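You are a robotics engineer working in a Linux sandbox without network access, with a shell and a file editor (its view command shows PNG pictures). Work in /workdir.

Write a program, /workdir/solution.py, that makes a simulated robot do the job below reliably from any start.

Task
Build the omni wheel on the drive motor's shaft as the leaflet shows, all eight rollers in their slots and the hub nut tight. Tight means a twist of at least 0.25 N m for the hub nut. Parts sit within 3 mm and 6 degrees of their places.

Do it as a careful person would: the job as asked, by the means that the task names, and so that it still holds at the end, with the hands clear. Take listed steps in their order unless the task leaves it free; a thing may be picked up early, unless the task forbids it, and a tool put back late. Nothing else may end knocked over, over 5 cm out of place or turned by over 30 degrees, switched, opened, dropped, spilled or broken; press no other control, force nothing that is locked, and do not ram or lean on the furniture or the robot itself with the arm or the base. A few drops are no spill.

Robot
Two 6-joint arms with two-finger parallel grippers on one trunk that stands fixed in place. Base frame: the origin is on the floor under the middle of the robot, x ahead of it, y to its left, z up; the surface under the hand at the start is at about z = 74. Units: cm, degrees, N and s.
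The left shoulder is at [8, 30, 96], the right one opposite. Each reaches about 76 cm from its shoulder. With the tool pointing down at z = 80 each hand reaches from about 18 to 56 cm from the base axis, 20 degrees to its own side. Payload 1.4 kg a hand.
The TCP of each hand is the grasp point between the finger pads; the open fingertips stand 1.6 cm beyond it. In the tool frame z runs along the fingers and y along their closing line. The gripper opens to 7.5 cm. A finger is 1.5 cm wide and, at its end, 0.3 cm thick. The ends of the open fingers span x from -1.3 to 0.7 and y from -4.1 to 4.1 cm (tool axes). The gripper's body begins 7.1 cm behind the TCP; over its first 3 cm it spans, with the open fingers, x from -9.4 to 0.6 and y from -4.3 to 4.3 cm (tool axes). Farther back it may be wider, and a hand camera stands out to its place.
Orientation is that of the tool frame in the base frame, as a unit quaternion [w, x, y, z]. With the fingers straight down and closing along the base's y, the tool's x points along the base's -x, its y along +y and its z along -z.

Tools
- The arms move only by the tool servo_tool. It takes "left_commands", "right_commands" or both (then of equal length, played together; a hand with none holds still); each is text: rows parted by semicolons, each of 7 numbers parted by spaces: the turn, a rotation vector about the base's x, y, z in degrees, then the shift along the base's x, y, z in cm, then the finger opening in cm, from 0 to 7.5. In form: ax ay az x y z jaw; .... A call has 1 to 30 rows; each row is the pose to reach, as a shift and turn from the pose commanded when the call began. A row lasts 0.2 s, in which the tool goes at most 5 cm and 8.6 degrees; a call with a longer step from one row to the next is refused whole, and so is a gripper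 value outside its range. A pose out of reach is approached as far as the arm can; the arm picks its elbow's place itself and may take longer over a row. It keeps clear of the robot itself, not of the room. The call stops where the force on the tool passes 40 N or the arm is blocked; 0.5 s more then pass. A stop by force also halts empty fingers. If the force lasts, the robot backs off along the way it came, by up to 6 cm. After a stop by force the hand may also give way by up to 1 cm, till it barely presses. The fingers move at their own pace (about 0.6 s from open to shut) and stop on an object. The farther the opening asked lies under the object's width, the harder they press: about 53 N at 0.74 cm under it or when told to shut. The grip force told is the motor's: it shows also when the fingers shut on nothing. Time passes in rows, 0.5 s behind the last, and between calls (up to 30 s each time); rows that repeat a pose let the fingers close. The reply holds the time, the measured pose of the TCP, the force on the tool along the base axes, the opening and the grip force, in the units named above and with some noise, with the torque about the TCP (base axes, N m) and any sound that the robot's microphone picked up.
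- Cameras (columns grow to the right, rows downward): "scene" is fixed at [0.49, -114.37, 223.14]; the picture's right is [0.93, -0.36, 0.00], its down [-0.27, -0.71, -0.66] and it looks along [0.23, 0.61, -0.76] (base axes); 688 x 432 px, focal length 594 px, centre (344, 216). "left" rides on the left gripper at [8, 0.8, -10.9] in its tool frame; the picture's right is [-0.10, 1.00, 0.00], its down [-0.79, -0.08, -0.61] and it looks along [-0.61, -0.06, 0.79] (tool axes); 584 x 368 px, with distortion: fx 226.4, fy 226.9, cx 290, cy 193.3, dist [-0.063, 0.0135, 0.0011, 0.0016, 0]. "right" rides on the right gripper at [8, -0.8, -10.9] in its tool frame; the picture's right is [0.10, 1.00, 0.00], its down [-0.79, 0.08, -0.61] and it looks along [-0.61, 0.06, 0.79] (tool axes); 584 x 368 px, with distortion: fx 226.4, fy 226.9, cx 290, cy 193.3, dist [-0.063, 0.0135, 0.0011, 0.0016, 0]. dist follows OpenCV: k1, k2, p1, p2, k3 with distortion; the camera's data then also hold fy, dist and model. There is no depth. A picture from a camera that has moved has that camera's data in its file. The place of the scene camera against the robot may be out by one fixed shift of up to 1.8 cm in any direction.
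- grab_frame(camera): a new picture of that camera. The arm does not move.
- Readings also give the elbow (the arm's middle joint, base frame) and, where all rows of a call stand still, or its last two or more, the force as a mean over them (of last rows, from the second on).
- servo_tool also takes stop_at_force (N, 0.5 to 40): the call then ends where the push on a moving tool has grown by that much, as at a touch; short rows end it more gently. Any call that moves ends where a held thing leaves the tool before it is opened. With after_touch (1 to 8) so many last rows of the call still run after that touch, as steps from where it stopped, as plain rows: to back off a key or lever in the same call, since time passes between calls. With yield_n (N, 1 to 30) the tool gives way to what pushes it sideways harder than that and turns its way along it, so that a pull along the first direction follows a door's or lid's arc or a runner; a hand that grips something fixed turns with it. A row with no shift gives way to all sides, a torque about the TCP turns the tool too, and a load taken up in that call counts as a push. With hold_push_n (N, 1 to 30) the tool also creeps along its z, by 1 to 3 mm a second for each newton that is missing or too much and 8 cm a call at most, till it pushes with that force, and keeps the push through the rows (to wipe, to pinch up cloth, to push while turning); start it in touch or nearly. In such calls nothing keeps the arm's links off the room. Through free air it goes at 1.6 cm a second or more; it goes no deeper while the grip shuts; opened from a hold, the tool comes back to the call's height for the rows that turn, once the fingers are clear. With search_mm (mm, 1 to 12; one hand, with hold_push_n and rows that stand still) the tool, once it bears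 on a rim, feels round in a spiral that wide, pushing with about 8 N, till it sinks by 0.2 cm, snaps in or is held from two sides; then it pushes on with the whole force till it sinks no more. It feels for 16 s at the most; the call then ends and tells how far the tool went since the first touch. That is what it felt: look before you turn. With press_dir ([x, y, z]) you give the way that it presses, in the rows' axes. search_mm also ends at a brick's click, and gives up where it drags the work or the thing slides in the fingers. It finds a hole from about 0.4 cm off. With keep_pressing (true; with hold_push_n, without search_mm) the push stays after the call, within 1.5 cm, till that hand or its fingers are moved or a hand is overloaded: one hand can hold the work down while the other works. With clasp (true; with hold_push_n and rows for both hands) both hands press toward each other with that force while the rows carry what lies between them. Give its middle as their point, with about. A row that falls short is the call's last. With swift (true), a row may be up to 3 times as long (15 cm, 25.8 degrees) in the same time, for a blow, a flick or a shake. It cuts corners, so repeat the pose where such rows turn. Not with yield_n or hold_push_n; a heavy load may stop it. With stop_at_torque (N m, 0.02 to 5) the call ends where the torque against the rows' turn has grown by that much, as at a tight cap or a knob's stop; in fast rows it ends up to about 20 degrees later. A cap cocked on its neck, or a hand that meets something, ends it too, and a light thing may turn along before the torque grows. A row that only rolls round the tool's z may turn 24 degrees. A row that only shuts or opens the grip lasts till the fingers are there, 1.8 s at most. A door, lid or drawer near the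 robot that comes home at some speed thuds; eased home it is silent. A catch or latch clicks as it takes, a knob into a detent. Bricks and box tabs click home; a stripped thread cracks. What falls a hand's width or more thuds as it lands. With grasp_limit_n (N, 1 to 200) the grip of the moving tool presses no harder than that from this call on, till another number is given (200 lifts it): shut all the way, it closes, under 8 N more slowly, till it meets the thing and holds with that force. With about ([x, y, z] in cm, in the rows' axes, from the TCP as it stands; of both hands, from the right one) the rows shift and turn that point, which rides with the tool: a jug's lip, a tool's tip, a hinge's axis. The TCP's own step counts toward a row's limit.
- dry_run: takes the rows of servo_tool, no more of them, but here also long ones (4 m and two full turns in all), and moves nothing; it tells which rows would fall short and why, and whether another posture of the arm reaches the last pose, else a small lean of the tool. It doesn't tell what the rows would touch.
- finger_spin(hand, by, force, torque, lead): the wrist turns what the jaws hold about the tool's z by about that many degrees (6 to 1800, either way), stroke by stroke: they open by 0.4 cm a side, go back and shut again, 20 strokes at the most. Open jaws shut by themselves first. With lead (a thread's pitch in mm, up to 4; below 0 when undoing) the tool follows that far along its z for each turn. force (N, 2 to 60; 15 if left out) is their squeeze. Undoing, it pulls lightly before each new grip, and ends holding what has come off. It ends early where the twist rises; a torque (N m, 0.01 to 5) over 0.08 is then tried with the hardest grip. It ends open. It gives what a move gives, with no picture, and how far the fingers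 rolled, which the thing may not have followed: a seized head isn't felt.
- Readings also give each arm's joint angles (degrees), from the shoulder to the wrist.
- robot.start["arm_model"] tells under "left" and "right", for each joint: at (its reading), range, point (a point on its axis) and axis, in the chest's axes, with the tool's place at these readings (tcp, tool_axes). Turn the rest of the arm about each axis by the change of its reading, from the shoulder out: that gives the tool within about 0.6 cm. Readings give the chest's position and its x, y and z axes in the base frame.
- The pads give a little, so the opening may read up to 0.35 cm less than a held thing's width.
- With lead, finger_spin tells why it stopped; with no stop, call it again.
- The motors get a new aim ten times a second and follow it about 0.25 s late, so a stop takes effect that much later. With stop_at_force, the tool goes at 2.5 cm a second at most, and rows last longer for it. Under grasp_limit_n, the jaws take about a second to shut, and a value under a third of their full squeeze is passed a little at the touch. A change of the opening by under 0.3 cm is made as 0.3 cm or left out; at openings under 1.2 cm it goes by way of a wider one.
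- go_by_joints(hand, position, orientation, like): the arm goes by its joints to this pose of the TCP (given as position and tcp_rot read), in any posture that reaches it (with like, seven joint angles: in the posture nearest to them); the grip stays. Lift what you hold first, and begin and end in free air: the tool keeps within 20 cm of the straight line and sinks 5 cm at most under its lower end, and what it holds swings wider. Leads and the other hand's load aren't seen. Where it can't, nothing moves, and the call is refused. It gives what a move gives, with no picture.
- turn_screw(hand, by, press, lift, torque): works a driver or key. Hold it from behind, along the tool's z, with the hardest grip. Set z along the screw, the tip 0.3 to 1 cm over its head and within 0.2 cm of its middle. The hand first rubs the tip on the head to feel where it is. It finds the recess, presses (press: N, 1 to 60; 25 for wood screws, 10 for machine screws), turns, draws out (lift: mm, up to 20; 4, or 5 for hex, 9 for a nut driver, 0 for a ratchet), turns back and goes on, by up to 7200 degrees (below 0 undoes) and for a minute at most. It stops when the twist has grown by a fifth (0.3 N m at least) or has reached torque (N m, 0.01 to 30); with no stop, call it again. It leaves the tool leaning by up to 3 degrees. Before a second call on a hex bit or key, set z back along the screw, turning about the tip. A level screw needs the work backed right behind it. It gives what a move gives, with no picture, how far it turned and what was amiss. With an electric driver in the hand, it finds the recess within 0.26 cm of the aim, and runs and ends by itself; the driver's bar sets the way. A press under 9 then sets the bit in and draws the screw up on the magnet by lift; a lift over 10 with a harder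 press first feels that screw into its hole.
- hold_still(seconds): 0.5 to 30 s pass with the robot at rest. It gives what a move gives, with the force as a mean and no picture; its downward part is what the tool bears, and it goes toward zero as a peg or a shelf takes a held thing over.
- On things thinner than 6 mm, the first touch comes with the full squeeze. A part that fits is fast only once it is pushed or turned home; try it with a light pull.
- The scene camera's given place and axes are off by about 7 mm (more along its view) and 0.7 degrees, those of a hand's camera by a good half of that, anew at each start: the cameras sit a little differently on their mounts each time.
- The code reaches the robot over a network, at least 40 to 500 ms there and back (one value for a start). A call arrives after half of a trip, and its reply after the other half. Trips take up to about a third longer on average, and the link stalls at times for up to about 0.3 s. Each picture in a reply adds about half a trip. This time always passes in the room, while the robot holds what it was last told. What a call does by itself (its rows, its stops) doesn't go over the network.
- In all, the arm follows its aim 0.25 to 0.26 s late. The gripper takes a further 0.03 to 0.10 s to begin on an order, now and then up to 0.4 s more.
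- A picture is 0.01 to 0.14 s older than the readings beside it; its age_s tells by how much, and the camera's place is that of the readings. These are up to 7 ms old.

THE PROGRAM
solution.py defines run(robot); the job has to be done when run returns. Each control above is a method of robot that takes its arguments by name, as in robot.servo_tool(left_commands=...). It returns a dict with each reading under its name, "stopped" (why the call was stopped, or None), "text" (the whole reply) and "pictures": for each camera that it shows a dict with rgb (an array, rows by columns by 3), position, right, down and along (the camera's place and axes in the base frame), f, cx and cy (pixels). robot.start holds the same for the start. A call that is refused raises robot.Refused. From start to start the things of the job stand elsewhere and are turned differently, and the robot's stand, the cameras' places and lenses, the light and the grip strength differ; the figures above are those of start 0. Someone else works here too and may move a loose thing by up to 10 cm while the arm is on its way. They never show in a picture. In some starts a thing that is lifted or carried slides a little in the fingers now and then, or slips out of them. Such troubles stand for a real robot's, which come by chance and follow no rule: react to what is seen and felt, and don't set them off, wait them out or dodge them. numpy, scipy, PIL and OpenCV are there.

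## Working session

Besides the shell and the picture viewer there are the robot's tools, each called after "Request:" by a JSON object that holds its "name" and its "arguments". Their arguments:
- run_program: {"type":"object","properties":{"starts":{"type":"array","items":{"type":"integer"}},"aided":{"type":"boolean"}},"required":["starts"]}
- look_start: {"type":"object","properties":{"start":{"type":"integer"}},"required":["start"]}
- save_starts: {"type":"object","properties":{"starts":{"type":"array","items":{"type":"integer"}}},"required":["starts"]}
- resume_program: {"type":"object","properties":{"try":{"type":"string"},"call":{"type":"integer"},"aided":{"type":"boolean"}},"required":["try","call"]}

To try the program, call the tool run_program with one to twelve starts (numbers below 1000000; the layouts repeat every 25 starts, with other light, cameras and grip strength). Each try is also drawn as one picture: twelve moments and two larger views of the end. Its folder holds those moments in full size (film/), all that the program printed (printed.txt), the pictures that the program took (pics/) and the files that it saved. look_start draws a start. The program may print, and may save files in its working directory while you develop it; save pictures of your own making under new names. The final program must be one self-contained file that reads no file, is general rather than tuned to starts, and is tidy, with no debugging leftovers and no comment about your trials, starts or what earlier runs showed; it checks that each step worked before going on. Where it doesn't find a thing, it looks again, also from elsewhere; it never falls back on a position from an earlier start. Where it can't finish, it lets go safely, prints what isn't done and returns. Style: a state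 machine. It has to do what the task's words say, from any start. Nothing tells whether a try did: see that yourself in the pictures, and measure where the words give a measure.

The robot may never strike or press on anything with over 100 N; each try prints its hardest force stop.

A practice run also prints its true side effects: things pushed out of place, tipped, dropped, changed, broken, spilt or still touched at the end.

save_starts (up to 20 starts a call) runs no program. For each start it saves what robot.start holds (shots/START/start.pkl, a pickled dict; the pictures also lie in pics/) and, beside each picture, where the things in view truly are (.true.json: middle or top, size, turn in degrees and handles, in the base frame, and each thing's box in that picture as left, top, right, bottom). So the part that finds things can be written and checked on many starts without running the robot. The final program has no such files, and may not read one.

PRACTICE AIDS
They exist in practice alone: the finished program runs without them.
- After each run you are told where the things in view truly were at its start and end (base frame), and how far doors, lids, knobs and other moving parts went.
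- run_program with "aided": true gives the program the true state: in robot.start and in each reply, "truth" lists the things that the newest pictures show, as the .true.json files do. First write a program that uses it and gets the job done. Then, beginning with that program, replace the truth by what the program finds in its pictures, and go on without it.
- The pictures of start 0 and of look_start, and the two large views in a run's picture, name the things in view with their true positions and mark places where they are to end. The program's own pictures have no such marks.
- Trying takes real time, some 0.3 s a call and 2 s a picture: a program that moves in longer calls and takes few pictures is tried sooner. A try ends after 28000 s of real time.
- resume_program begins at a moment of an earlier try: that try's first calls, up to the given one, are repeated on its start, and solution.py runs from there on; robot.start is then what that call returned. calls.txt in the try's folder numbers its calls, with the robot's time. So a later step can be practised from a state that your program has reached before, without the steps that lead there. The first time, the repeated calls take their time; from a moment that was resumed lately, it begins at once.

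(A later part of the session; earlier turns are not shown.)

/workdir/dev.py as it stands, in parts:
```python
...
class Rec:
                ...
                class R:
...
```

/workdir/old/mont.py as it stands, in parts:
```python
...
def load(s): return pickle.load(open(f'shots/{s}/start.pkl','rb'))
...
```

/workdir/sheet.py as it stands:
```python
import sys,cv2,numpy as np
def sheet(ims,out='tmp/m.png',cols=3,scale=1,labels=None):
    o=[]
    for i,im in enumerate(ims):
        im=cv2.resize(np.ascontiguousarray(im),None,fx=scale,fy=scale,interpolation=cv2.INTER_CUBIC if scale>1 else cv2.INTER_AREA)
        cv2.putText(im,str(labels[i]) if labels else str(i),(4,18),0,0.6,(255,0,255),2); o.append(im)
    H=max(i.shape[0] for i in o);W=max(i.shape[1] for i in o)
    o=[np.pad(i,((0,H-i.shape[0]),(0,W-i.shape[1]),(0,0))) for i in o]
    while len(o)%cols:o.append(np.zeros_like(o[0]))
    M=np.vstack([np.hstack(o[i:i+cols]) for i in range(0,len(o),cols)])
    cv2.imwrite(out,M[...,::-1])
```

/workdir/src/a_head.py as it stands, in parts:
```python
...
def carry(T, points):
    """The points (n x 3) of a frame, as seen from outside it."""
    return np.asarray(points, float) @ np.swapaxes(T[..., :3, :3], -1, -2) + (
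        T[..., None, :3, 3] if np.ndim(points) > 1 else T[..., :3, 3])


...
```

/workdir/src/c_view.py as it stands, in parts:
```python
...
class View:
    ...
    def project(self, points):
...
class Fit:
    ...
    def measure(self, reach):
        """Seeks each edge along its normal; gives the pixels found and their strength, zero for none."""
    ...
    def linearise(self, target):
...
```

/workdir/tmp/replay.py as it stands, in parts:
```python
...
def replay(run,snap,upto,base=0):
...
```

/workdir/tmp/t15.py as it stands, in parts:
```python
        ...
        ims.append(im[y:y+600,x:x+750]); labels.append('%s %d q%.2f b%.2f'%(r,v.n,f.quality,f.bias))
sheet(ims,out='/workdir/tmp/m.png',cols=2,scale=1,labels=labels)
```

```bash
cd /workdir && cat src/d_arm.py src/f_plan.py
```

```text
# ---------------------------------------------------------------- arms

class Arm:
    """One arm: its kinematics, the error of its readings, and moves that allow for friction."""

    UPPER, FORE, WRIST = 26.4, np.hypot(24.5, 6.0), 7.4
    BEND = np.degrees(np.arctan2(6.0, 24.5))
    WRIST_TO_TCP = shift(4.4, 0, 16.63)
    LOW = np.array([-100.0, -40.0, 27.0, -86.0, -80.0, -115.0])
    HIGH = np.array([100.0, 100.0, 160.0, 86.0, 80.0, 115.0])
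    BACKLASH = np.array([0.17, 0, 0, 0.12, 0.12, 0.12])       # how far a link trails its motor
    FRICTION = np.array([0.45, 1.25, 0.52, 0.72, 0.72, 0.72])   # how far a link trails its aim
    STIFFNESS = np.radians([80.0, 80.0, 80.0, 10.0, 10.0, 10.0])   # N m for each degree
    LEVER = np.array([0.9, 0.9, 0.6, 0.4, 0.3, 0.15])         # cm at the tool for each degree

    def __init__(self, robot, name):
        self.robot, self.name = robot, name
        self.side = 1 if name == 'left' else -1
        self.base = np.array([6.0, 30.0 * self.side, 96.0])
        self.error = np.zeros(12)             # offsets of the joints, the base and the tool
        self.sag, self.friction = np.array([0, -0.2, 0, 0, 0, 0]), self.FRICTION
        self.held, self.held_width = None, 0.0
        self.gain = np.ones(3)
        self.q = self.aim = self.backward(self.read_pose(robot.start))
        self.jaw = 7.5
        self.take_readings(robot.start)
        self.given_mount = inv(self.read_pose(robot.start)) @ View(robot.start['pictures'][name]).pose
        self.mount = self.given_mount

    def forward(self, q):
        a = np.moveaxis(q, -1, 0)
        return (shift(*self.base) @ rot(2, a[0]) @ shift(2.0) @ rot(1, a[1]) @ shift(0, 0, self.UPPER)
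                @ rot(1, a[2] - self.BEND) @ shift(0, 0, self.FORE) @ rot(1, a[3] + self.BEND)
                @ shift(0, 0, self.WRIST) @ DOWN @ rot(0, a[4]) @ rot(2, a[5]) @ DOWN @ self.WRIST_TO_TCP)

    def backward(self, T):
        """Joint angles for a pose; a pose out of reach gives an elbow beyond its limit."""
        T = T @ inv(self.WRIST_TO_TCP)
        x, y, z = np.moveaxis(T[..., :3, 3] - self.base, -1, 0)
        azimuth = np.arctan2(y, x)
        M = rot(2, -np.degrees(azimuth)) @ T @ DOWN
        pitch = np.arctan2(M[..., 0, 2], M[..., 2, 2])
        r, z = np.hypot(x, y) - 2 + self.WRIST * np.sin(pitch), z + self.WRIST * np.cos(pitch)
        c = (r * r + z * z - self.UPPER ** 2 - self.FORE ** 2) / (2 * self.UPPER * self.FORE)
        e = np.arccos(np.clip(c, -1, 1))
        shoulder = np.arctan2(r, z) - np.arctan2(self.FORE * np.sin(e), self.UPPER + self.FORE * np.cos(e))
        elbow = e + np.radians(self.BEND)
        return np.degrees(np.stack([azimuth, shoulder, elbow, np.pi + pitch - shoulder - elbow,
                                    np.arcsin(np.clip(-M[..., 1, 2], -1, 1)),
                                    np.arctan2(M[..., 1, 0], M[..., 1, 1])], -1))

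    def true_pose(self, q, error=None):
        e = self.error if error is None else error
        return shift(*e[6:9]) @ self.forward(q + e[:6]) @ shift(*e[9:])

    def joints(self, T):
        """The readings at which the tool truly has pose T."""
        e = self.error
        return self.backward(shift(*-e[6:9]) @ T @ shift(*-e[9:])) - e[:6]

    def room(self, q):
        """Degrees left to the nearest joint limit."""
        return np.minimum(q - self.LOW, self.HIGH - q).min(-1)

    @property
    def pose(self):
        return self.true_pose(self.q)

    def read_pose(self, reply):
        w, x, y, z = reply[self.name + '_tcp_rot']
        return frame(Rotation.from_quat([x, y, z, w]).as_matrix(), reply[self.name + '_position'])

    def take_readings(self, reply):
        self.motors = self.backward(self.read_pose(reply))
        self.q = np.clip(self.q, self.motors - self.BACKLASH, self.motors + self.BACKLASH)
        self.width, self.twist = reply[self.name + '_width'], reply[self.name + '_torque'][2]
        self.posture = reply[self.name + '_joint angles']
        if self.held:
            self.held.pose = self.pose @ self.held.grip

    @property
    def slipped(self):
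        return self.held is not None and self.width < self.held_width - 0.8

    def play(self, aims, rest=0, **options):
        """Sends joint aims as rows, then rests on the last; tells whether they ran without a stop at torque."""
        aims = np.clip(aims, self.LOW - 2, self.HIGH + 2)
        aims = [row for a, b in zip([self.aim, *aims], aims) for row in self.between(a, b, 4.5)] + [aims[-1]] * rest
        for first in range(0, len(aims), 30):
            batch = np.array(aims[first:first + 30])
            rows = gap(self.forward(batch), self.forward(self.aim))
            text = ';'.join(' '.join('%.3f' % v for v in (*row, self.jaw)) for row in rows)
            reply = self.robot.servo_tool(**{self.name + '_commands': text}, **options)
            self.take_readings(reply)
            fell_short = 'out of reach' in reply['text']
            self.aim = self.motors if reply['stopped'] or fell_short else batch[-1]
            if self.slipped:
                raise Setback('the %s slipped out of the fingers' % self.held.shape.name)
            if fell_short:
                raise Setback('the %s arm fell short of its aim' % self.name)
            if reply['stopped'] and 'stop_at_torque' not in options:
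                raise Setback('the %s arm was stopped on its way' % self.name)
            if reply['stopped']:
                return False
        return True

    def settle(self):
        """Aims the arm at where it is, in free air. Rows count from the aim, which a stop of either arm upsets."""
        T = self.forward(self.motors)
        x, y, z, w = Rotation.from_matrix(T[:3, :3]).as_quat().tolist()
        self.aim = self.motors
        with suppress(self.robot.Refused):
            self.take_readings(self.robot.go_by_joints(
                hand=self.name, position=T[:3, 3].tolist(), orientation=[w, x, y, z], like=self.posture))

    def between(self, start, end, stride):
        """Joint aims from start to end, no more than stride cm apart."""
        poses = self.forward(np.linspace(start, end, 9))
        steps = gap(poses[1:], poses[:-1])
        count = 8 * max(norm(steps[:, 3:]).max() / stride, norm(steps[:, :3]).max() / min(2.5 * stride, 7.5))
        return list(np.linspace(start, end, int(count) + 2)[1:])

    def lead(self, start, end):
        """How far the aims must lead the joints to bring them from start to rest at end."""
        return self.sag + self.friction * np.clip((end - start) * self.LEVER / 0.02, -1, 1)

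    def ramp(self, start, end, lead, stride):
        """Aims that first build up the lead, so that all joints set off together, and then take them to the end."""
        return [start + lead] + self.between(start + lead, end + lead, stride)

    def sweep(self, waypoints, rest=3):
        """Runs through the waypoints without feedback."""
        legs = [leg for leg in zip([self.q] + waypoints, waypoints) if np.ptp(leg, axis=0).max() > 0.05]
        aims = [aim for leg in legs for aim in self.ramp(*leg, self.lead(*leg), 3.5)] or [self.aim]
        self.play(aims, rest)
        for start, end in legs:
            self.q = np.where(np.abs(end - start) > 0.8, self.motors - np.sign(end - start) * self.BACKLASH, self.q)

    def glide(self, T):
        """Goes straight to a nearby pose in free air, learning how far the joints stay off their aims."""
        goal = self.joints(T)
        if self.room(goal) < -1:
            raise Setback('the %s arm cannot reach there' % self.name)
        way = np.sign(goal - self.q) * (np.abs(goal - self.q) > 0.25)
        lead = np.where(way != 0, self.sag + way * self.friction, self.aim - self.q)
        self.play(self.ramp(self.q, np.where(way != 0, goal, self.q), lead, 0.8), 3)
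        if np.abs(goal - self.q).max() < 1.3:       # else something was in the way
            short = np.clip(goal - self.q, -0.5, 0.5)
            self.sag = np.clip(self.sag + 0.15 * short * (way != 0), -0.7, 0.7)
            self.friction = np.clip(self.friction + 0.15 * short * way, 0.4 * self.FRICTION, 1.8 * self.FRICTION)

    def jacobian(self, point):
        """Shift of a point of the tool for one degree of each joint."""
        return 100 * (carry(self.true_pose(self.q + 0.01 * np.eye(6)), point) - carry(self.pose, point))

    def give(self, point, force):
        """How far the aims must lead the joints to bear on a point of the tool with a force."""
        return np.degrees(self.jacobian(point)) @ force / 100 / self.STIFFNESS

    def trim(self, point, goal, tolerance, slack):
        """Creeps with the finest joints till a point of the tool is at the goal, its height within slack."""
        fine = [0, 2, 3]
        for _ in range(6):
            miss = goal - carry(self.pose, point)
            miss[2] -= np.clip(miss[2], -slack, slack)
            if norm(miss) < tolerance:
                return
            J, want = self.jacobian(point)[fine], np.zeros(6)
            want[fine] = np.linalg.solve(J @ J.T + 0.002 * np.eye(3), J @ miss)
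            way, size = np.sign(want), np.minimum(np.abs(want), 1.0)
            stuck = self.friction - way * (self.aim - self.q - self.sag)
            if (stuck[fine] < -0.8).any():
                return      # something is in the way
            self.play([self.aim + way * np.minimum(3 * size, 0.8 * np.maximum(stuck, 0) + 0.7 * size)], 2)

    def swung_up(self, T, rise):
        """The pose from which the shoulder alone lowers the tool to pose T."""
        swing = np.degrees(rise / (norm(T[:2, 3] - self.base[:2]) - 2))
        return self.true_pose(self.joints(T) - swing * np.eye(6)[1])

    def dip(self, point, height, force):
        """Lowers a point of the tool with the shoulder alone, so that friction cannot lead it aside."""
        aim = self.aim.copy()
        aim[1] = (self.q + self.sag + self.friction + self.give(point, -force * UP))[1]
        aim[1] += (height - carry(self.pose, point)[2]) / self.jacobian(point)[1, 2]
        self.play(self.between(self.aim, aim, 0.45), 2)

    def bear(self, point, steps):
        """Goes through steps of a tool pose and a force, with which a point of the tool bears on what it meets."""
        aims, q = [], self.q
        for T, force in steps:
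            goal, push = self.joints(T), self.give(point, force)
            lead = self.sag + push + self.friction * np.clip((goal - q) / 0.15 + push / 0.3, -1, 1)
            aims, q = aims + self.ramp(q, goal, lead, 0.3) + [goal + lead] * 2, goal
        self.play(aims)

    def relax(self):
        """Takes all push off whatever the tool touches."""
        self.play(self.between(self.aim, self.q + self.sag, 0.6), 1)

    def shut(self, force=200):
        self.jaw = 0.0
        self.play([self.aim], 2, grasp_limit_n=force)

    def hold(self, part, grip):
        self.held, self.held_width, part.grip, part.cradle = part, self.width, grip, None

    def let_go(self, opening):
        if self.held:
            self.held.grip, self.held = None, None
        self.relax()
        self.jaw = opening
        self.play([self.aim], 2)

    def snap(self):
        view = View(self.robot.grab_frame(camera=self.name)['pictures'][self.name], self.gain)
        view.arm, view.q, view.width = self, self.q, self.width
        return self.place_view(view)

    def place_view(self, view):
        """Gives a picture the camera's true pose and marks what the hand covers."""
        tool = self.true_pose(view.q)
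        view.pose = tool @ self.mount
        view.fingers = [Thing(shape, tool @ shift(0, side * view.width / 2)) for shape, side in zip(FINGERS, (1, -1))]
        view.palm = view.outline([], [carry(tool, PALM)]) > 0
        view.hand = cv2.dilate(view.outline(view.fingers) | view.palm, np.ones((5, 5))) > 0
        view.hidden = cv2.dilate(view.outline([self.held] if self.held else []), np.ones((5, 5))) > 0
        view.hidden |= cv2.dilate(view.hand.astype(np.uint8), np.ones((3, 3))) > 0
        return view

    def calibrate_camera(self, views):
        """Sets the white balance by the table top and the camera's place on the hand by its fingers."""
        pixels = np.mgrid[10:views[0].size[0] - 10:8, 10:views[0].size[1] - 10:8].reshape(2, -1).T
        wood = []
        for view in views:
            spot = view.ground(pixels, TABLE)[:, :2]
            u, v = pixels[view.open_at(pixels) & ((spot > BENCH[0] + 5) & (spot < BENCH[1] - 5)).all(1)].T
            wood.append(view.rgb[v, u])
        wood = np.vstack(wood)
        light = wood.sum(1, keepdims=True) + 1
        gain = COLOURS[WOOD] / np.median(wood / light, 0) / np.median(light)
        self.gain = self.gain * gain
        for view in views:
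            view.rgb *= gain.astype(np.float32)
        for ranges in ((16, 10, 6, 3, 2.1), (4, 3, 2.1, 2.1)):
            shifts, weights = [], []
            for view in views:
                tool = self.true_pose(view.q)
                base = cv2.dilate(view.palm.astype(np.uint8), np.ones((21, 21))) > 0
                fit = Fit(view, view.fingers, [], view.fingers[0].pose, spread(0.1, 0.5), ranges, base)
                shifts.append(carry(inv(tool) @ fit.motion @ tool, [0, 0, 0.5]) - [0, 0, 0.5])
                weights.append(fit.quality)
            good = np.array(weights) >= np.median(weights)
            self.mount = shift(*-np.median(np.array(shifts)[good], 0)) @ self.mount
            for view in views:
                self.place_view(view)


# ---------------------------------------------------------------- planning

def hand_points():
    """Points of the hand: x, y, z, the finger they move with, and the clearance they need."""
    points = []
    for z in (1.6, 1.25, 0.9, 0.5, 0.1, -0.35, -0.8, -1.5, -2.2, -3.0, -3.8, -4.6, -5.3):
        front, thickness = (np.interp(-z, -FINGER_SECTIONS[:, 0], FINGER_SECTIONS[:, k]) for k in (2, 3))
        back = np.interp(z, (-5.3, -3.7, -0.8, 1.6), (-9.4, -6.5, -2.7, -0.67))      # it flares where no camera sees it
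        for x, y, side in product(np.linspace(back, front, 5 - int(0.6 * back)), (0, thickness), (1, -1)):
            points.append((x, side * y, z, side, 0.06 + 0.06 * (1.6 - z)))
    points += [(x, y, -7.2, 0, 1.0) for x in np.linspace(-9, 0.6, 7) for y in np.linspace(-6, 6, 9)]
    points += [(8.8, 0, -11.9, 0, 2.8), (5.5, 0, -14, 0, 2.0), (-4.4, 0, -13, 0, 5.0), (-4.4, 0, -17, 0, 5.0)]
    return np.array(points)


HAND = hand_points()


def clearance(poses, opening, obstacles, most, load=None):
    """How much more room than it needs the hand has at each pose, up to most."""
    points, needs = HAND[:, :3] + HAND[:, 3:4] * [0, opening / 2, 0], HAND[:, 4]
    if load:
        extra = carry(load.grip, load.shape.edges[::max(1, len(load.shape.edges) // 250), :3])
        points, needs = np.vstack([points, extra]), np.r_[needs, np.zeros(len(extra))]
    points, needs = carry(poses, points).reshape(-1, 3), np.tile(needs, len(poses))
    room = np.minimum(points[:, 2] - TABLE - needs, most)
    for thing in obstacles:
        if (norm(poses[:, :3, 3] - thing.place) < thing.shape.radius + 23).any():
            room = np.minimum(room, thing.shape.distance(carry(inv(thing.pose), points), needs + most) - needs)
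    return room.reshape(len(poses), -1).min(1)


def backed_off(poses, distance):
    """Tool poses drawn back as nearly upward as the fingers can slide off what is between them."""
    closing = poses[..., :3, 1]
    way = unit(UP - closing * closing[..., 2:])
    return shift(*np.moveaxis(way * distance, -1, 0)) @ poses


def pinch(lean, height, inset):
    """Tool pose that pinches a part's axis at a height, the inset from the fingertips, leaning along its x."""
    return shift(0, 0, height) @ rot(1, -lean) @ DOWN @ shift(0.025 + 0.354 * inset, 0, inset - 1.6)


def tip_inset(lean, depth):
    """The inset at which the leaning fingertips end the given depth under the pinch."""
    s, c = np.sin(np.radians(lean)), np.cos(np.radians(lean))
    return (depth - 0.66 * np.abs(s)) / (c + 0.354 * s)


def nut_grip(lean):
    return pinch(lean, 1.15, tip_inset(lean, 0.8))


@dataclass(eq=False)
class Handling:
    """How a kind of part is held and seated. Heights count from its seat.

    The fits are closer than the arm can aim. So a part is set down slanted and a little aside,
    dragged till its low edge catches, and only then levelled and pressed home.
    """
    width: float              # between the fingers
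    opening: float            # of the jaws on their way to it
    release: float            # of the jaws on letting go
    grips: np.ndarray         # tool poses in the part's frame
    grip_costs: np.ndarray
    turns: np.ndarray         # turns of the part that make no difference
    hover: float              # above this height it moves freely
    entry: float              # at this height the close fit begins
    home: float               # below this height it is seated
    slopes: np.ndarray        # the sides that may be slanted down
    slant: float
    aside: float              # along the slope
    drag: float               # the force that takes it back from there
    weight: float             # the force that keeps it down meanwhile
    sink: float               # how far it then goes in before it is levelled
    push: float               # the force that presses it home
    rest: float = 0.0         # at this height it is let go
    play: float = 0.6         # how far aside it may seem when it is seated
    turn_costs: object = 0.0

    def rate(self, arm, pose, grips, obstacles, opening, rise):
        """For each grip, the cost of holding a part at this pose in the best way, and the turn that takes."""
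        tools = pose @ self.turns[None] @ grips[:, None]
        room = np.minimum(arm.room(arm.joints(tools)), arm.room(arm.joints(shift(0, 0, rise) @ tools)))
        cost = np.where(room > 1.5, np.maximum(12 - room, 0) ** 2 / 50 + self.turn_costs, np.inf)
        free = np.full(cost.shape, 0.2)
        for distance in (0.1, 1.0, 2.5):
            alive = np.isfinite(cost) & (free > -0.3)
            if alive.any():
                poses = backed_off(tools[alive], distance)
                free[alive] = np.minimum(free[alive], clearance(poses, opening, obstacles, 0.2))
        cost += np.where(free > -0.3, 40 * (0.2 - free) ** 2, np.inf)
        return cost.min(1), self.turns[cost.argmin(1)]

    def rate_taking(self, arm, part, bench):
        obstacles = bench.obstacles() if part.shape in (HALF, COVER) else bench.obstacles(part)
        return self.rate(arm, part.pose, self.grips, obstacles, self.opening, 2.5)

    def rate_seating(self, arm, parts, seat, grips, bench):
        pose = bench.seat_pose(seat)
        itself = [Thing(parts[0].shape, pose)] if parts[0].shape in (HALF, COVER) else []
        return self.rate(arm, pose, grips, bench.obstacles(*parts) + itself, self.release, self.hover)

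    def is_home(self, offset):
        return norm(offset[:2]) < self.play and -0.5 < offset[2] < self.home


LEANS = np.arange(-10.0, 51.0, 5.0)
LEAN_COSTS = ((LEANS - 16) / 18) ** 2
ROLLS = np.arange(-36.0, 37.0, 3.0)
QUARTERS = rot(2, 90.0 * np.arange(4))
DIAGONALS = unit(np.array([(1, 1, 0), (1, -1, 0), (-1, 1, 0), (-1, -1, 0)], float))
HANDLING = {
    HALF: Handling(
        width=2.55, opening=4.2, release=3.8, turns=QUARTERS,
        grips=pinch(LEANS, 2.1, tip_inset(LEANS, 0.78)), grip_costs=LEAN_COSTS,
        hover=STUD_TOP - COLLAR + 0.7, entry=SQUARE_TOP - COLLAR, home=0.45,
        slopes=DIAGONALS, slant=5, aside=0.3, drag=3, weight=1.5, sink=0.4, push=6),
    ROLLER: Handling(
        width=2.45, opening=3.6, release=3.15,
        turns=np.vstack([rot(0, ROLLS), rot(2, 180.0) @ rot(0, ROLLS)]), turn_costs=np.tile((ROLLS / 16) ** 2, 2),
        grips=np.vstack([pinch(LEANS, 0, 0.8), pinch(LEANS, 0, 0.55)]), grip_costs=np.r_[LEAN_COSTS, LEAN_COSTS + 1],
        hover=2.6, entry=1.37, home=0.25, play=0.35,
        slopes=np.array([(1.0, 0, 0), (-1, 0, 0)]), slant=7, aside=-0.25, drag=3, weight=0.5, sink=0.9, push=2.5),
    COVER: Handling(
        width=5.1, opening=6.6, release=6.2, turns=QUARTERS,
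        grips=np.vstack([rot(2, turn) @ pinch(LEANS, 1.3, tip_inset(LEANS, 0.62)) for turn in (0.0, 45.0)]),
        grip_costs=np.tile(LEAN_COSTS, 2), hover=STUD_TOP - COLLAR - HUB + 1.3, entry=BOSS_TOP - HUB, home=0.25,
        slopes=DIAGONALS, slant=5, aside=0.45, drag=3, weight=1.5, sink=0.4, push=6),
    NUT: Handling(
        width=4.65, opening=6.4, release=6.4, turns=rot(2, 30.0 * np.arange(12)),
        grips=nut_grip(LEANS), grip_costs=LEAN_COSTS,
        hover=3.4, entry=STUD_TOP - COLLAR - HUB - COVER_HEIGHT, rest=0.8, home=1.2,
        slopes=DIAGONALS, slant=9, aside=0.25, drag=2.5, weight=3, sink=0.4, push=4.5),
}

STEEP = np.array([40.0, 45.0, 50.0])     # an overturned part is taken at a steep lean, to leave room for turning it
BY_A_SPOKE = dict(
    width=0.6, opening=2.2, release=3.2, turns=rot(2, 45.0 * np.arange(8)), grip_costs=(50 - STEEP) / 5,
    grips=rot(2, 202.5) @ shift(-4.0) @ OVER @ pinch(STEEP, -0.4, tip_inset(STEEP, 0.95)))
OVERTURNED = {
    HALF: replace(HANDLING[HALF], **BY_A_SPOKE),
    COVER: replace(HANDLING[COVER], **BY_A_SPOKE),
    NUT: replace(HANDLING[NUT], grips=OVER @ pinch(STEEP, -0.8, tip_inset(STEEP, 0.75)), grip_costs=(50 - STEEP) / 5),
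}


def handling(part):
    return (OVERTURNED if part.overturned else HANDLING)[part.shape]


class Job:
    """One part's way into a seat, or onto the table if the seat is None: the arm and how it takes hold."""

    def __init__(self, cost, arm, part, seat, grip, turn):
        self.cost, self.arm, self.part, self.seat, self.grip = cost, arm, part, seat, grip
        self.handling, self.overturned = handling(part), part.overturned
        self.turn_from, self.turn_to = turn, np.eye(4)
        self.slope = np.zeros(3)

    @property
    def grasp(self):
        return self.part.pose @ self.turn_from @ self.grip


def plan_job(bench, arms, last_arm, failures):
    """The next job: the hardest of those that the next step takes, as its neighbours would make it harder."""
    seats = bench.next_seats()
    parts = [part for part in bench.loose if part.shape is SEATS[seats[0]][0]]
    parts = [part for part in parts if part.place[2] > TABLE + 5] or parts      # what lies on the wheel goes first
    way, jobs, relays = handling(parts[0]), {}, {}
    whims = np.random.default_rng(sum(failures.values())).random(len(way.grips))       # a new try takes a new grip
    for arm in arms:
        seatings = [way.rate_seating(arm, parts, seat, way.grips, bench)[0] + 2 * failures[arm.name, seat]
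                    for seat in seats]
        for i, part in enumerate(parts):
            takings, turns = way.rate_taking(arm, part, bench)
            for j, (seat, seating) in enumerate([*zip(seats, seatings), (None, 0)]):
                costs = takings + seating + way.grip_costs + min(failures[arm.name, seat], 2) * whims
                k = costs.argmin()
                best, key = (jobs, (i, j)) if seat else (relays, i)
                if key not in best or costs[k] < best[key].cost:
                    best[key] = Job(costs[k], arm, part, seat, way.grips[k], turns[k])
    costs = np.minimum([[jobs[i, j].cost for j in range(len(seats))] for i in range(len(parts))], 100)
    pairs = list(zip(*linear_sum_assignment(costs)))
    direct = [jobs[pair] for pair in pairs if np.isfinite(jobs[pair].cost)]
    if direct:
        return max(direct, key=lambda job: min(job.cost, 5) + 1.5 * (job.arm is last_arm))
    return min((relays[i] for i, _ in pairs), key=lambda job: job.cost)


def plan_stroke(arms, seat_pose):
    """The arm and the tool poses, from the nut, of the longest clockwise stroke."""
    best = (-np.inf, None, None)
    for arm, lean in product(arms, np.arange(0.0, 41.0, 5.0)):
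        tools = rot(2, np.arange(360, -360, -6.4)) @ nut_grip(lean)
        room = arm.room(arm.joints(shift(0, 0, [[0], [3.5]]) @ seat_pose @ tools)).min(0)
        for first, end in np.flatnonzero(np.diff(np.r_[0, room > 4, 0])).reshape(-1, 2):
            count = min(end - first, 29)
            first += (end - first - count) // 2
            merit = count - abs(lean - 10) / 5 + min(room[first:first + count].min(), 12) / 6
            if count > 5 and merit > best[0]:
                best = (merit, arm, tools[first:first + count])
    if best[1] is None:
        raise Setback('no arm can turn the nut')
    return best[1:]


def raised(arm, q, height):
    """Joints that lift the tool to a height, drawing it in and leaning it only as far as need be."""
    T = arm.true_pose(q)
    if T[2, 3] >= height:
        return q
    plane = shift(*T[:3, 3]) @ rot(2, q[0])
    pull, lean = np.array(sorted(product(range(0, 21, 2), range(0, 41, 5)), key=lambda c: 2 * c[0] + c[1]), float).T
    options = arm.joints(plane @ shift(-pull, 0, height - T[2, 3]) @ rot(1, -lean) @ inv(plane) @ T)
    return options[np.argmax(np.minimum(arm.room(options), 3))]


def route(arm, goal, obstacles):
    """Waypoints of the lowest way to the goal joints that keeps well clear of things, if need be after a sidestep."""
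    best = (-np.inf, None)
    sidesteps = arm.joints(shift(*carry(rot(2, 45.0 * np.arange(8)), [4, 0, 1]).T) @ arm.pose)
    starts = [arm.q, *sidesteps[arm.room(sidesteps) > 0]]
    for start, height in [*product(starts, TABLE + np.array([8, 11, 15, 17.5, 20])), (arm.q, TABLE + 26)]:
        first, last = raised(arm, start, height), raised(arm, goal, height)
        across = np.linspace(first, last, 2 + int(np.abs(last - first)[3:5].max() / 35))    # a swinging wrist dips
        waypoints = [start, first, *(raised(arm, q, height) for q in across[1:-1]), last, goal]
        legs = zip([arm.q] + waypoints, waypoints)
        poses = arm.true_pose(np.array([q for leg in legs for q in arm.between(*leg, 1.2)]))
        free = clearance(poses, max(arm.width, arm.jaw), obstacles, 2.0, arm.held)
        ends = np.minimum(norm(poses[:, :3, 3] - poses[0, :3, 3]) + 2 * free[0],
                          norm(poses[:, :3, 3] - poses[-1, :3, 3]) + 2 * free[-1])
        spare = (free - np.minimum(0.5 * ends - 0.5, 1.8)).min()
        if spare >= 0:
            return waypoints
        if spare > best[0] + 0.15:
            best = (spare, waypoints)
    return best[1]


def station(arm, bearing, reach, height, lean):
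    """Joints that put the tool at a bearing (outward) and a reach from the arm's base."""
    at = shift(*arm.base[:2]) @ rot(2, 1.0 * bearing * arm.side) @ shift(reach, 0, height)
    return arm.joints(at @ rot(1, -1.0 * lean) @ DOWN)


def viewpoint(arm, target, obstacles, distance, side=0.0, slant=30.0, roll=0.0):
    """Joints from which the camera sees the target, about as asked: how far, from which side and how steeply."""
    offsets = np.array(list(product((0, -4, 4, 8, 13), range(-60, 61, 15), (0, -10, 10, 20, 30), (0, -20, 20))), float)
    far, turn, lean, twist = (offsets + [distance, side, slant, roll]).T
    bearing = np.degrees(np.arctan2(*(target - arm.base)[1::-1]))
    camera = shift(*target) @ rot(2, bearing + turn) @ rot(1, -lean) @ rot(2, twist) @ shift(0, 0, far)
    tools = camera @ rot(1, 17.0) @ DOWN @ shift(*-arm.mount[:3, 3])
    q = arm.joints(tools)
    cost = ((offsets / [4, 25, 12, 25]) ** 2).sum(1) + np.where((arm.room(q) > 3) & (tools[:, 0, 3] < 64), 0, np.inf)
    order = np.argsort(cost)[:min(40, np.isfinite(cost).sum())]
    clear = order[clearance(tools[order], 7.5, obstacles, 2.5, arm.held) > 2] if len(order) else order
    return q[clear[0]] if len(clear) else None
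```

```bash
cd /workdir && grep -n "fit 1[3-6][0-9] \|SEAT\|CARRY" runs/045_start120/dev.txt | head -50; ls runs/045_start120/*.pkl | head -30; cat dbg.py
```

```text
23:CARRY @50 t=103
36:SEAT @61 t=120
71:CARRY @82 t=170
76:SEAT @84 t=176
121:CARRY @114 t=235
126:SEAT @116 t=242
153:   fit 131 cradle q0.93 n246 e270 b0.12 [0.21 0.06 0.17 -0.01 -0.07 0.00] 
154:   fit 131 roller q0.94 n27 e19 b0.06 [-0.24 0.08 -0.28 -0.02 -0.00 0.04] 
160:   fit 137 roller q1.00 n29 e24 b-0.18 [-0.34 0.16 -0.11 0.02 0.07 0.07] 
161:CARRY @137 t=290
163:   fit 139 roller q0.89 n27 e19 b-0.23 [-0.02 0.13 -0.05 -0.05 -0.05 -0.06] 
164:   fit 139 slotted half q0.56 n307 e167 b0.19 [-0.04 0.14 0.29 -0.10 0.22 -0.11] 
166:SEAT @139 t=297
168:   fit 141 roller q0.98 n26 e23 b-0.06 [0.19 0.19 0.04 0.01 -0.01 -0.03] 
169:   fit 141 slotted half q0.55 n301 e161 b0.12 [-0.19 -0.23 -0.35 0.06 -0.19 0.03] x5
172:   fit 143 roller q0.98 n24 e21 b-0.12 [-0.06 -0.08 0.01 -0.00 0.01 0.01] 
173:   fit 143 slotted half q0.56 n305 e166 b0.14 [0.11 0.06 -0.00 -0.04 0.02 0.02] 
179:   fit 147 roller q0.90 n15 e12 b0.05 [0.17 0.32 0.63 -0.06 0.04 0.04] 
180:   fit 147 slotted half q0.39 n280 e128 b0.08 [-1.02 1.21 -0.13 -0.07 0.13 0.12] x5
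183:   fit 149 roller q0.65 n14 e8 b-0.20 [-0.09 -0.13 -0.23 0.01 0.02 0.01] 
184:   fit 149 slotted half q0.42 n282 e126 b0.25 [-1.24 1.23 -0.33 -0.07 0.00 0.12] x5
187:   fit 151 roller q0.63 n13 e7 b-0.14 [0.05 0.07 0.04 0.02 -0.03 -0.02] 
188:   fit 151 slotted half q0.38 n270 e139 b0.07 [-1.04 1.23 -0.46 -0.03 0.03 0.01] x5
191:   fit 153 roller q0.66 n16 e8 b-0.06 [0.25 0.29 0.15 0.00 -0.01 -0.01] 
192:   fit 153 slotted half q0.43 n280 e127 b0.02 [-0.96 1.13 -0.14 -0.09 0.07 0.11] x5
198:   fit 157 roller q0.96 n29 e21 b-0.15 [0.06 -0.19 -0.54 0.01 -0.02 -0.00] 
199:   fit 157 slotted half q0.57 n304 e179 b0.30 [0.27 -0.05 -0.27 -0.07 0.09 0.07] 
205:   fit 161 roller q0.73 n13 e8 b-0.11 [-0.26 -0.21 0.23 0.01 -0.00 -0.00] 
206:   fit 161 slotted half q0.44 n272 e148 b0.21 [-1.02 0.93 0.85 0.02 -0.07 -0.11] x5
209:   fit 163 roller q0.89 n12 e9 b-0.08 [-0.10 -0.03 0.41 -0.02 0.02 0.03] 
210:   fit 163 slotted half q0.45 n283 e127 b0.06 [-1.31 1.22 0.52 -0.03 -0.03 -0.01] x5
213:   fit 165 roller q0.76 n13 e9 b-0.11 [0.07 0.10 0.18 0.01 -0.01 -0.01] 
214:   fit 165 slotted half q0.37 n267 e129 b0.05 [-1.19 1.36 -0.15 0.02 -0.01 -0.08] x5
217:   fit 167 roller q0.79 n11 e8 b-0.08 [-0.11 -0.03 0.43 -0.01 0.01 0.01] 
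218:   fit 167 slotted half q0.39 n273 e127 b0.03 [-1.19 1.24 0.10 -0.02 -0.01 0.03] x5
288:CARRY @205 t=426
293:SEAT @207 t=432
332:CARRY @229 t=477
337:SEAT @231 t=484
377:CARRY @253 t=531
382:SEAT @255 t=538
426:CARRY @284 t=592
431:SEAT @286 t=598
466:CARRY @304 t=637
471:SEAT @307 t=646
538:CARRY @347 t=723
543:SEAT @349 t=729
581:CARRY @373 t=774
586:SEAT @375 t=780
runs/045_start120/calls.pkl
runs/045_start120/s0040_choose.pkl
runs/045_start120/s0050_carry.pkl
runs/045_start120/s0061_seat.pkl
runs/045_start120/s0071_choose.pkl
runs/045_start120/s0082_carry.pkl
runs/045_start120/s0084_seat.pkl
runs/045_start120/s0104_choose.pkl
runs/045_start120/s0114_carry.pkl
runs/045_start120/s0116_seat.pkl
runs/045_start120/s0126_choose.pkl
runs/045_start120/s0137_carry.pkl
runs/045_start120/s0139_seat.pkl
runs/045_start120/s0196_choose.pkl
runs/045_start120/s0205_carry.pkl
runs/045_start120/s0207_seat.pkl
runs/045_start120/s0221_choose.pkl
runs/045_start120/s0229_carry.pkl
runs/045_start120/s0231_seat.pkl
runs/045_start120/s0244_choose.pkl
runs/045_start120/s0253_carry.pkl
runs/045_start120/s0255_seat.pkl
runs/045_start120/s0272_choose.pkl
runs/045_start120/s0284_carry.pkl
runs/045_start120/s0286_seat.pkl
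runs/045_start120/s0296_choose.pkl
runs/045_start120/s0304_carry.pkl
runs/045_start120/s0307_seat.pkl
runs/045_start120/s0331_choose.pkl
runs/045_start120/s0334_choose.pkl
from omni import *
import omni,pickle,json,time
from sheet import sheet
np.set_printoptions(precision=2,suppress=True,linewidth=200)
def draw(view,fits=(),scale=2,alpha=1.3):
    im=cv2.resize(cv2.convertScaleAbs(view.rgb,alpha=alpha),None,fx=scale,fy=scale,interpolation=cv2.INTER_CUBIC)
    for f in fits:
        if not hasattr(f,'points') or len(f.points)<8: continue
        for u,s in zip(view.project(carry(f.pose,f.points)),f.signed):
            cv2.circle(im,tuple(int(round(x*8)) for x in (u+.5)*scale-.5),6,(255,0,0) if s else (0,255,0),-1,cv2.LINE_AA,3)
    return im
def truth(s):
    tr={}
    for c in('scene','left','right'):
        for t in json.load(open(f'/workdir/shots/{s%25}/pics/000_{c}.true.json'))['things']: tr[(t['name'],round(t['centre'][0]),round(t['centre'][1]))]=t
    return list(tr.values())
class Replay:
    """feeds logged replies back"""
        s.C=pickle.load(open(path,'rb')); s.start=s.C[0][2]; s.n=0; s.Refused=RuntimeError
    def __getattr__(s,name):
        def call(**kw):
            s.n+=1
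            while s.C[s.n][0]!=name: s.n+=1
            return s.C[s.n][2]
        return call
def logged_views(path,upto=41):
    """survey views of a run, calibrated"""
    C=pickle.load(open(path,'rb'))
    class R: start=C[0][2]
    b=Builder(R); views=[]; last=None
    for n,(name,kw,out) in enumerate(C[:upto+1]):
        if name=='servo_tool': last=out
        if name=='grab_frame':
            a=b.arms[kw['camera']=='right']; a.take_readings(last)
            class G:
                def grab_frame(camera): return out
            a.robot=G; views.append(a.snap()); views[-1].n=n
            if len(views) in(4,8): a.calibrate_camera(views[-4:])
    return b,views
```

```bash
cd /workdir && cat > tmp/t27.py <<'E'
from replay import *
import sys
run,snap,upto=sys.argv[1],sys.argv[2],int(sys.argv[3])
_r=dev.restore
def rs(p,r):
    b=_r(p,r); b.bench.wall=57
    return b
import replay as R; R.restore=rs
F=[]
ob=omni.best_fit
def bf(view,group,*a,**k):
    f=ob(view,group,*a,**k); F.append(f); return f
omni.best_fit=bf
b=replay(run,snap,upto)
f=[f for f in F if f.shape is HALF][-1]; v=f.view
t,s=f.measure(2); miss,J=f.linearise(t)
print(f.quality,f.seen,f.evidence)
S=4
im=cv2.resize(cv2.convertScaleAbs(v.rgb,alpha=1.6),None,fx=S,fy=S,interpolation=cv2.INTER_CUBIC)
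P=v.project(carry(f.pose,f.points))
for u,sg,st,m in zip(P,f.signed,s,miss):
    if sg: cv2.circle(im,tuple(int(round(x*8)) for x in (u+.5)*S-.5),12,(0,255,0) if st>0 and abs(m)<1 else (255,0,255) if st>0 else (255,0,0),-1,cv2.LINE_AA,3)
lo=np.maximum(P.min(0)-15,0).astype(int)*S; hi=(P.max(0)+15).astype(int)*S
cv2.imwrite('/workdir/tmp/m.png',im[lo[1]:hi[1],lo[0]:hi[0],::-1])
E
cd tmp && python t27.py 045_start120 s0139_seat 147
```

```text
0.3886027663295795 279.5661531029404 129.5448896109212
```

View /workdir/tmp/m.png

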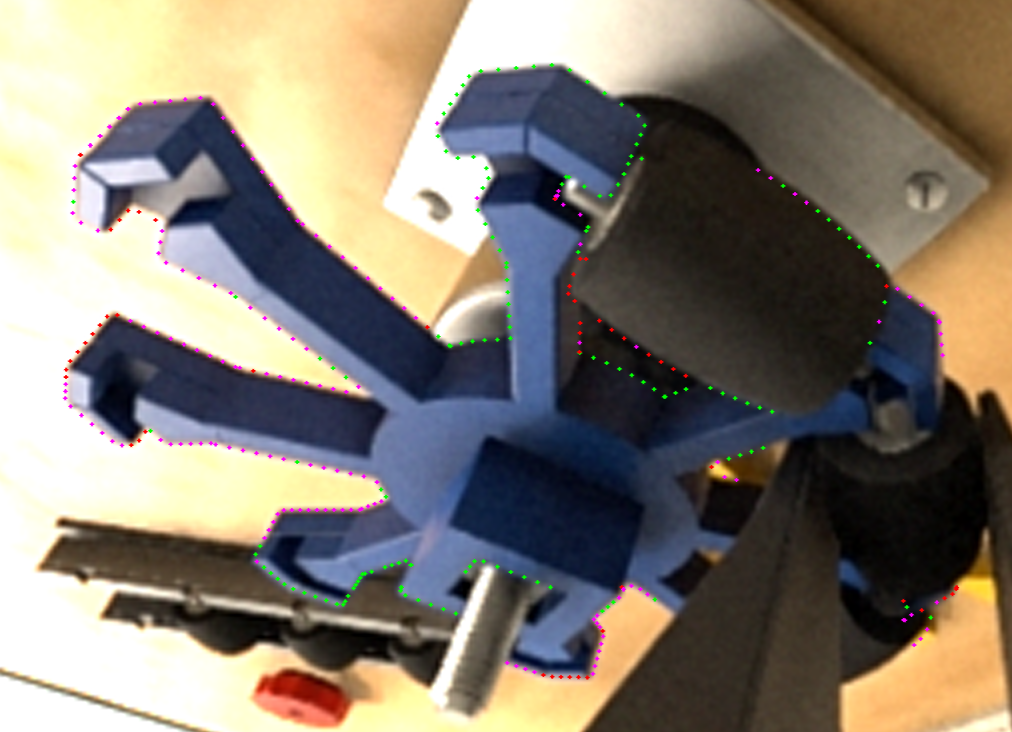

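```bash
cd /workdir && cat >> tmp/t27.py <<'E'
from collections import defaultdict
d=defaultdict(list)
for mx,sg,st,m in zip(f.mix,f.signed,s,miss):
    if sg and st>0:
        io=[(i,o) for i in range(7) for o in range(7) if np.allclose(CONTRAST[i,o],mx)][0]; d[io].append(m-f.bias)
for k,x in d.items(): print(k,len(x),np.percentile(x,[10,50,90]))
print('unsigned',np.percentile(miss[~f.signed&(s>0)],[10,50,90]),(~f.signed).sum())
i=[k for k in range(len(P)) if np.allclose(f.mix[k],CONTRAST[BLUE,WOOD])][40]
tr=P[i]+np.arange(-5,5.1,1)[:,None]*f.normal[i]
print(cv2.remap(v.rgb,tr[None].astype(np.float32),None,cv2.INTER_LINEAR)[0].round().T, CONTRAST[BLUE,WOOD])
E
cd tmp && python t27.py 045_start120 s0139_seat 147; python t27.py 045_start120 s0139_seat 143
```

```text
0.3886027663295795 279.5661531029404 129.5448896109212
(1, 0) 171 [-1.5   1.16  2.12]
(1, 6) 69 [-0.51  0.04  0.77]
(1, 2) 5 [-1.68 -0.13  1.23]
(1, 5) 9 [-0.87 -0.33 -0.17]
(1, 4) 28 [-0.96 -0.58 -0.15]
(5, 1) 9 [-0.87  0.02  0.27]
(5, 6) 13 [-1.74 -0.97 -0.77]
(6, 1) 10 [0.83 1.3  1.73]
(6, 5) 4 [0.23 1.12 1.36]
(5, 0) 4 [0.82 1.14 1.29]
unsigned [-0.78 -0.07  0.71] 470
[[ 90.  96.  97. 101. 117. 173. 217. 226. 225. 222. 226.]
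 [ 98. 103. 102. 101. 107. 149. 180. 184. 182. 179. 181.]
 [117. 122. 122. 118. 111. 133. 144. 135. 130. 128. 131.]] [-1.23  0.14  2.48]
0.5570837145237705 306.17217548318376 165.92935032672187
(1, 0) 258 [-1.37 -0.35  1.88]
(1, 6) 99 [-0.52  0.16  0.5 ]
(1, 2) 2 [0.37 0.92 1.46]
(1, 5) 3 [-0.12 -0.05  1.17]
(5, 1) 14 [-1.43 -0.48  0.  ]
(5, 6) 41 [-0.69 -0.47  1.64]
(6, 5) 1 [1.24 1.24 1.24]
(6, 1) 16 [-0.63  0.19  1.41]
(5, 2) 3 [0.53 0.66 0.74]
(5, 0) 1 [0.86 0.86 0.86]
unsigned [-0.74  0.08  0.83] 491
[[ 54.  29.  23.  25.  49.  99. 133. 140. 140. 139. 140.]
 [ 44.  26.  23.  23.  39.  79. 104. 107. 104. 103. 104.]
 [ 41.  34.  34.  30.  36.  60.  72.  67.  62.  61.  62.]] [-1.23  0.14  2.48]
```

```bash
cd /workdir && cat > tmp/t28.py <<'E'
import sys; sys.path.insert(0,'/workdir')
from dbg import *
import glob
def ca(rgbs,centre):
    out=[]
    for c in (0,2):
        As=[];bs=[]
        for rgb in rgbs:
            im=cv2.GaussianBlur(rgb.astype(np.float32),(0,0),1.0)
            g=im[...,1]; r=im[...,c]
            gx,gy=cv2.Sobel(g,-1,1,0)/8,cv2.Sobel(g,-1,0,1)/8
            rx,ry=cv2.Sobel(r,-1,1,0)/8,cv2.Sobel(r,-1,0,1)/8
            # local shift along the gradient: antisymmetric product
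            v,u=np.mgrid[:g.shape[0],:g.shape[1]]; u=u-centre[0]; v=v-centre[1]
            mag=np.hypot(gx,gy); m=(mag>6)&(np.hypot(rx,ry)>5)&(gx*rx+gy*ry>0); m[:5]=m[-5:]=False; m[:,:5]=m[:,-5:]=False
            rm=np.hypot(rx,ry); lg=np.log(mag+1e-3); lr=np.log(rm+1e-3)
            nx,ny=gx/(mag+1e-6),gy/(mag+1e-6)
            def at(a,k): return cv2.remap(a,(u+centre[0]+k*nx).astype(np.float32),(v+centre[1]+k*ny).astype(np.float32),cv2.INTER_CUBIC)
            def peak(a):
                A,B,C=at(a,-1),a,at(a,1); return 0.5*(A-C)/np.minimum(A-2*B+C,-1e-3)
            pg,pr=peak(lg),peak(lr); m&=(abs(pg)<.5)&(abs(pr)<1.2)
            As.append(np.c_[(u*nx+v*ny)[m],np.ones(m.sum()),nx[m],ny[m]]); bs.append((pr-pg)[m])
        A=np.vstack(As); b=np.concatenate(bs); x=np.linalg.lstsq(A,b,rcond=None)[0]
        out.append('%.2f px@290 (b %.2f, %.2f %.2f)'%(x[0]*290,*x[1:]))
    return out
for run in sorted(glob.glob('/workdir/runs/045_*')):
    C=pickle.load(open(run+'/calls.pkl','rb'))
    for cam in('left','right'):
        P=[o['pictures'][cam] for n,k,o in C if n=='grab_frame' and k['camera']==cam][:4]
        print(run[-8:],cam,ca([p['rgb'] for p in P],(P[0]['cx'],P[0]['cy'])))
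E
python tmp/t28.py
```

```text
start110 left ['-0.00 px@290 (b 0.01, 0.00 0.01)', '0.00 px@290 (b -0.01, -0.02 0.00)']
start110 right ['-0.01 px@290 (b -0.00, 0.00 0.00)', '0.03 px@290 (b -0.00, 0.00 -0.00)']
start112 left ['0.00 px@290 (b 0.00, 0.00 0.01)', '-0.00 px@290 (b -0.02, -0.01 0.01)']
start112 right ['0.01 px@290 (b 0.00, -0.01 -0.00)', '0.02 px@290 (b -0.01, -0.00 -0.02)']
start114 left ['0.00 px@290 (b -0.00, -0.01 0.01)', '0.01 px@290 (b -0.01, 0.01 0.01)']
start114 right ['0.00 px@290 (b 0.00, -0.00 0.00)', '0.01 px@290 (b -0.01, -0.00 0.01)']
start115 left ['-0.00 px@290 (b 0.01, -0.00 0.01)', '0.01 px@290 (b -0.01, -0.00 0.01)']
start115 right ['-0.00 px@290 (b 0.01, -0.01 0.00)', '0.01 px@290 (b -0.02, 0.00 0.00)']
start116 left ['0.01 px@290 (b 0.01, -0.01 0.01)', '-0.02 px@290 (b -0.01, -0.00 0.00)']
start116 right ['0.00 px@290 (b -0.00, -0.01 0.01)', '0.00 px@290 (b -0.01, 0.00 -0.00)']
start117 left ['0.01 px@290 (b 0.00, -0.01 0.01)', '-0.00 px@290 (b -0.01, 0.00 0.01)']
start117 right ['-0.01 px@290 (b 0.01, 0.00 0.01)', '0.01 px@290 (b -0.01, -0.01 0.01)']
start118 left ['-0.00 px@290 (b 0.01, 0.00 0.01)', '0.01 px@290 (b -0.01, -0.00 0.00)']
start118 right ['-0.02 px@290 (b 0.01, 0.01 0.01)', '0.02 px@290 (b -0.01, -0.01 -0.00)']
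start119 left ['0.00 px@290 (b 0.01, -0.01 0.01)', '0.00 px@290 (b -0.01, 0.01 -0.00)']
start119 right ['-0.00 px@290 (b 0.01, -0.00 -0.00)', '0.02 px@290 (b -0.02, -0.02 -0.01)']
start120 left ['-0.00 px@290 (b 0.00, 0.00 0.01)', '0.00 px@290 (b -0.01, -0.01 0.01)']
start120 right ['-0.00 px@290 (b 0.00, -0.00 0.00)', '0.01 px@290 (b -0.01, 0.00 -0.00)']
start121 left ['-0.00 px@290 (b 0.01, -0.02 0.02)', '0.01 px@290 (b -0.01, 0.02 -0.00)']
start121 right ['-0.00 px@290 (b 0.00, 0.00 0.00)', '0.00 px@290 (b -0.01, -0.01 0.00)']
start122 left ['-0.01 px@290 (b 0.00, -0.02 0.02)', '0.01 px@290 (b -0.01, 0.01 0.00)']
start122 right ['0.00 px@290 (b -0.00, 0.01 -0.00)', '0.01 px@290 (b -0.01, -0.01 0.01)']
start127 left ['0.00 px@290 (b 0.00, 0.00 0.00)', '-0.01 px@290 (b -0.01, 0.00 0.01)']
start127 right ['-0.00 px@290 (b -0.00, 0.01 0.01)', '0.02 px@290 (b -0.01, -0.02 -0.00)']
```

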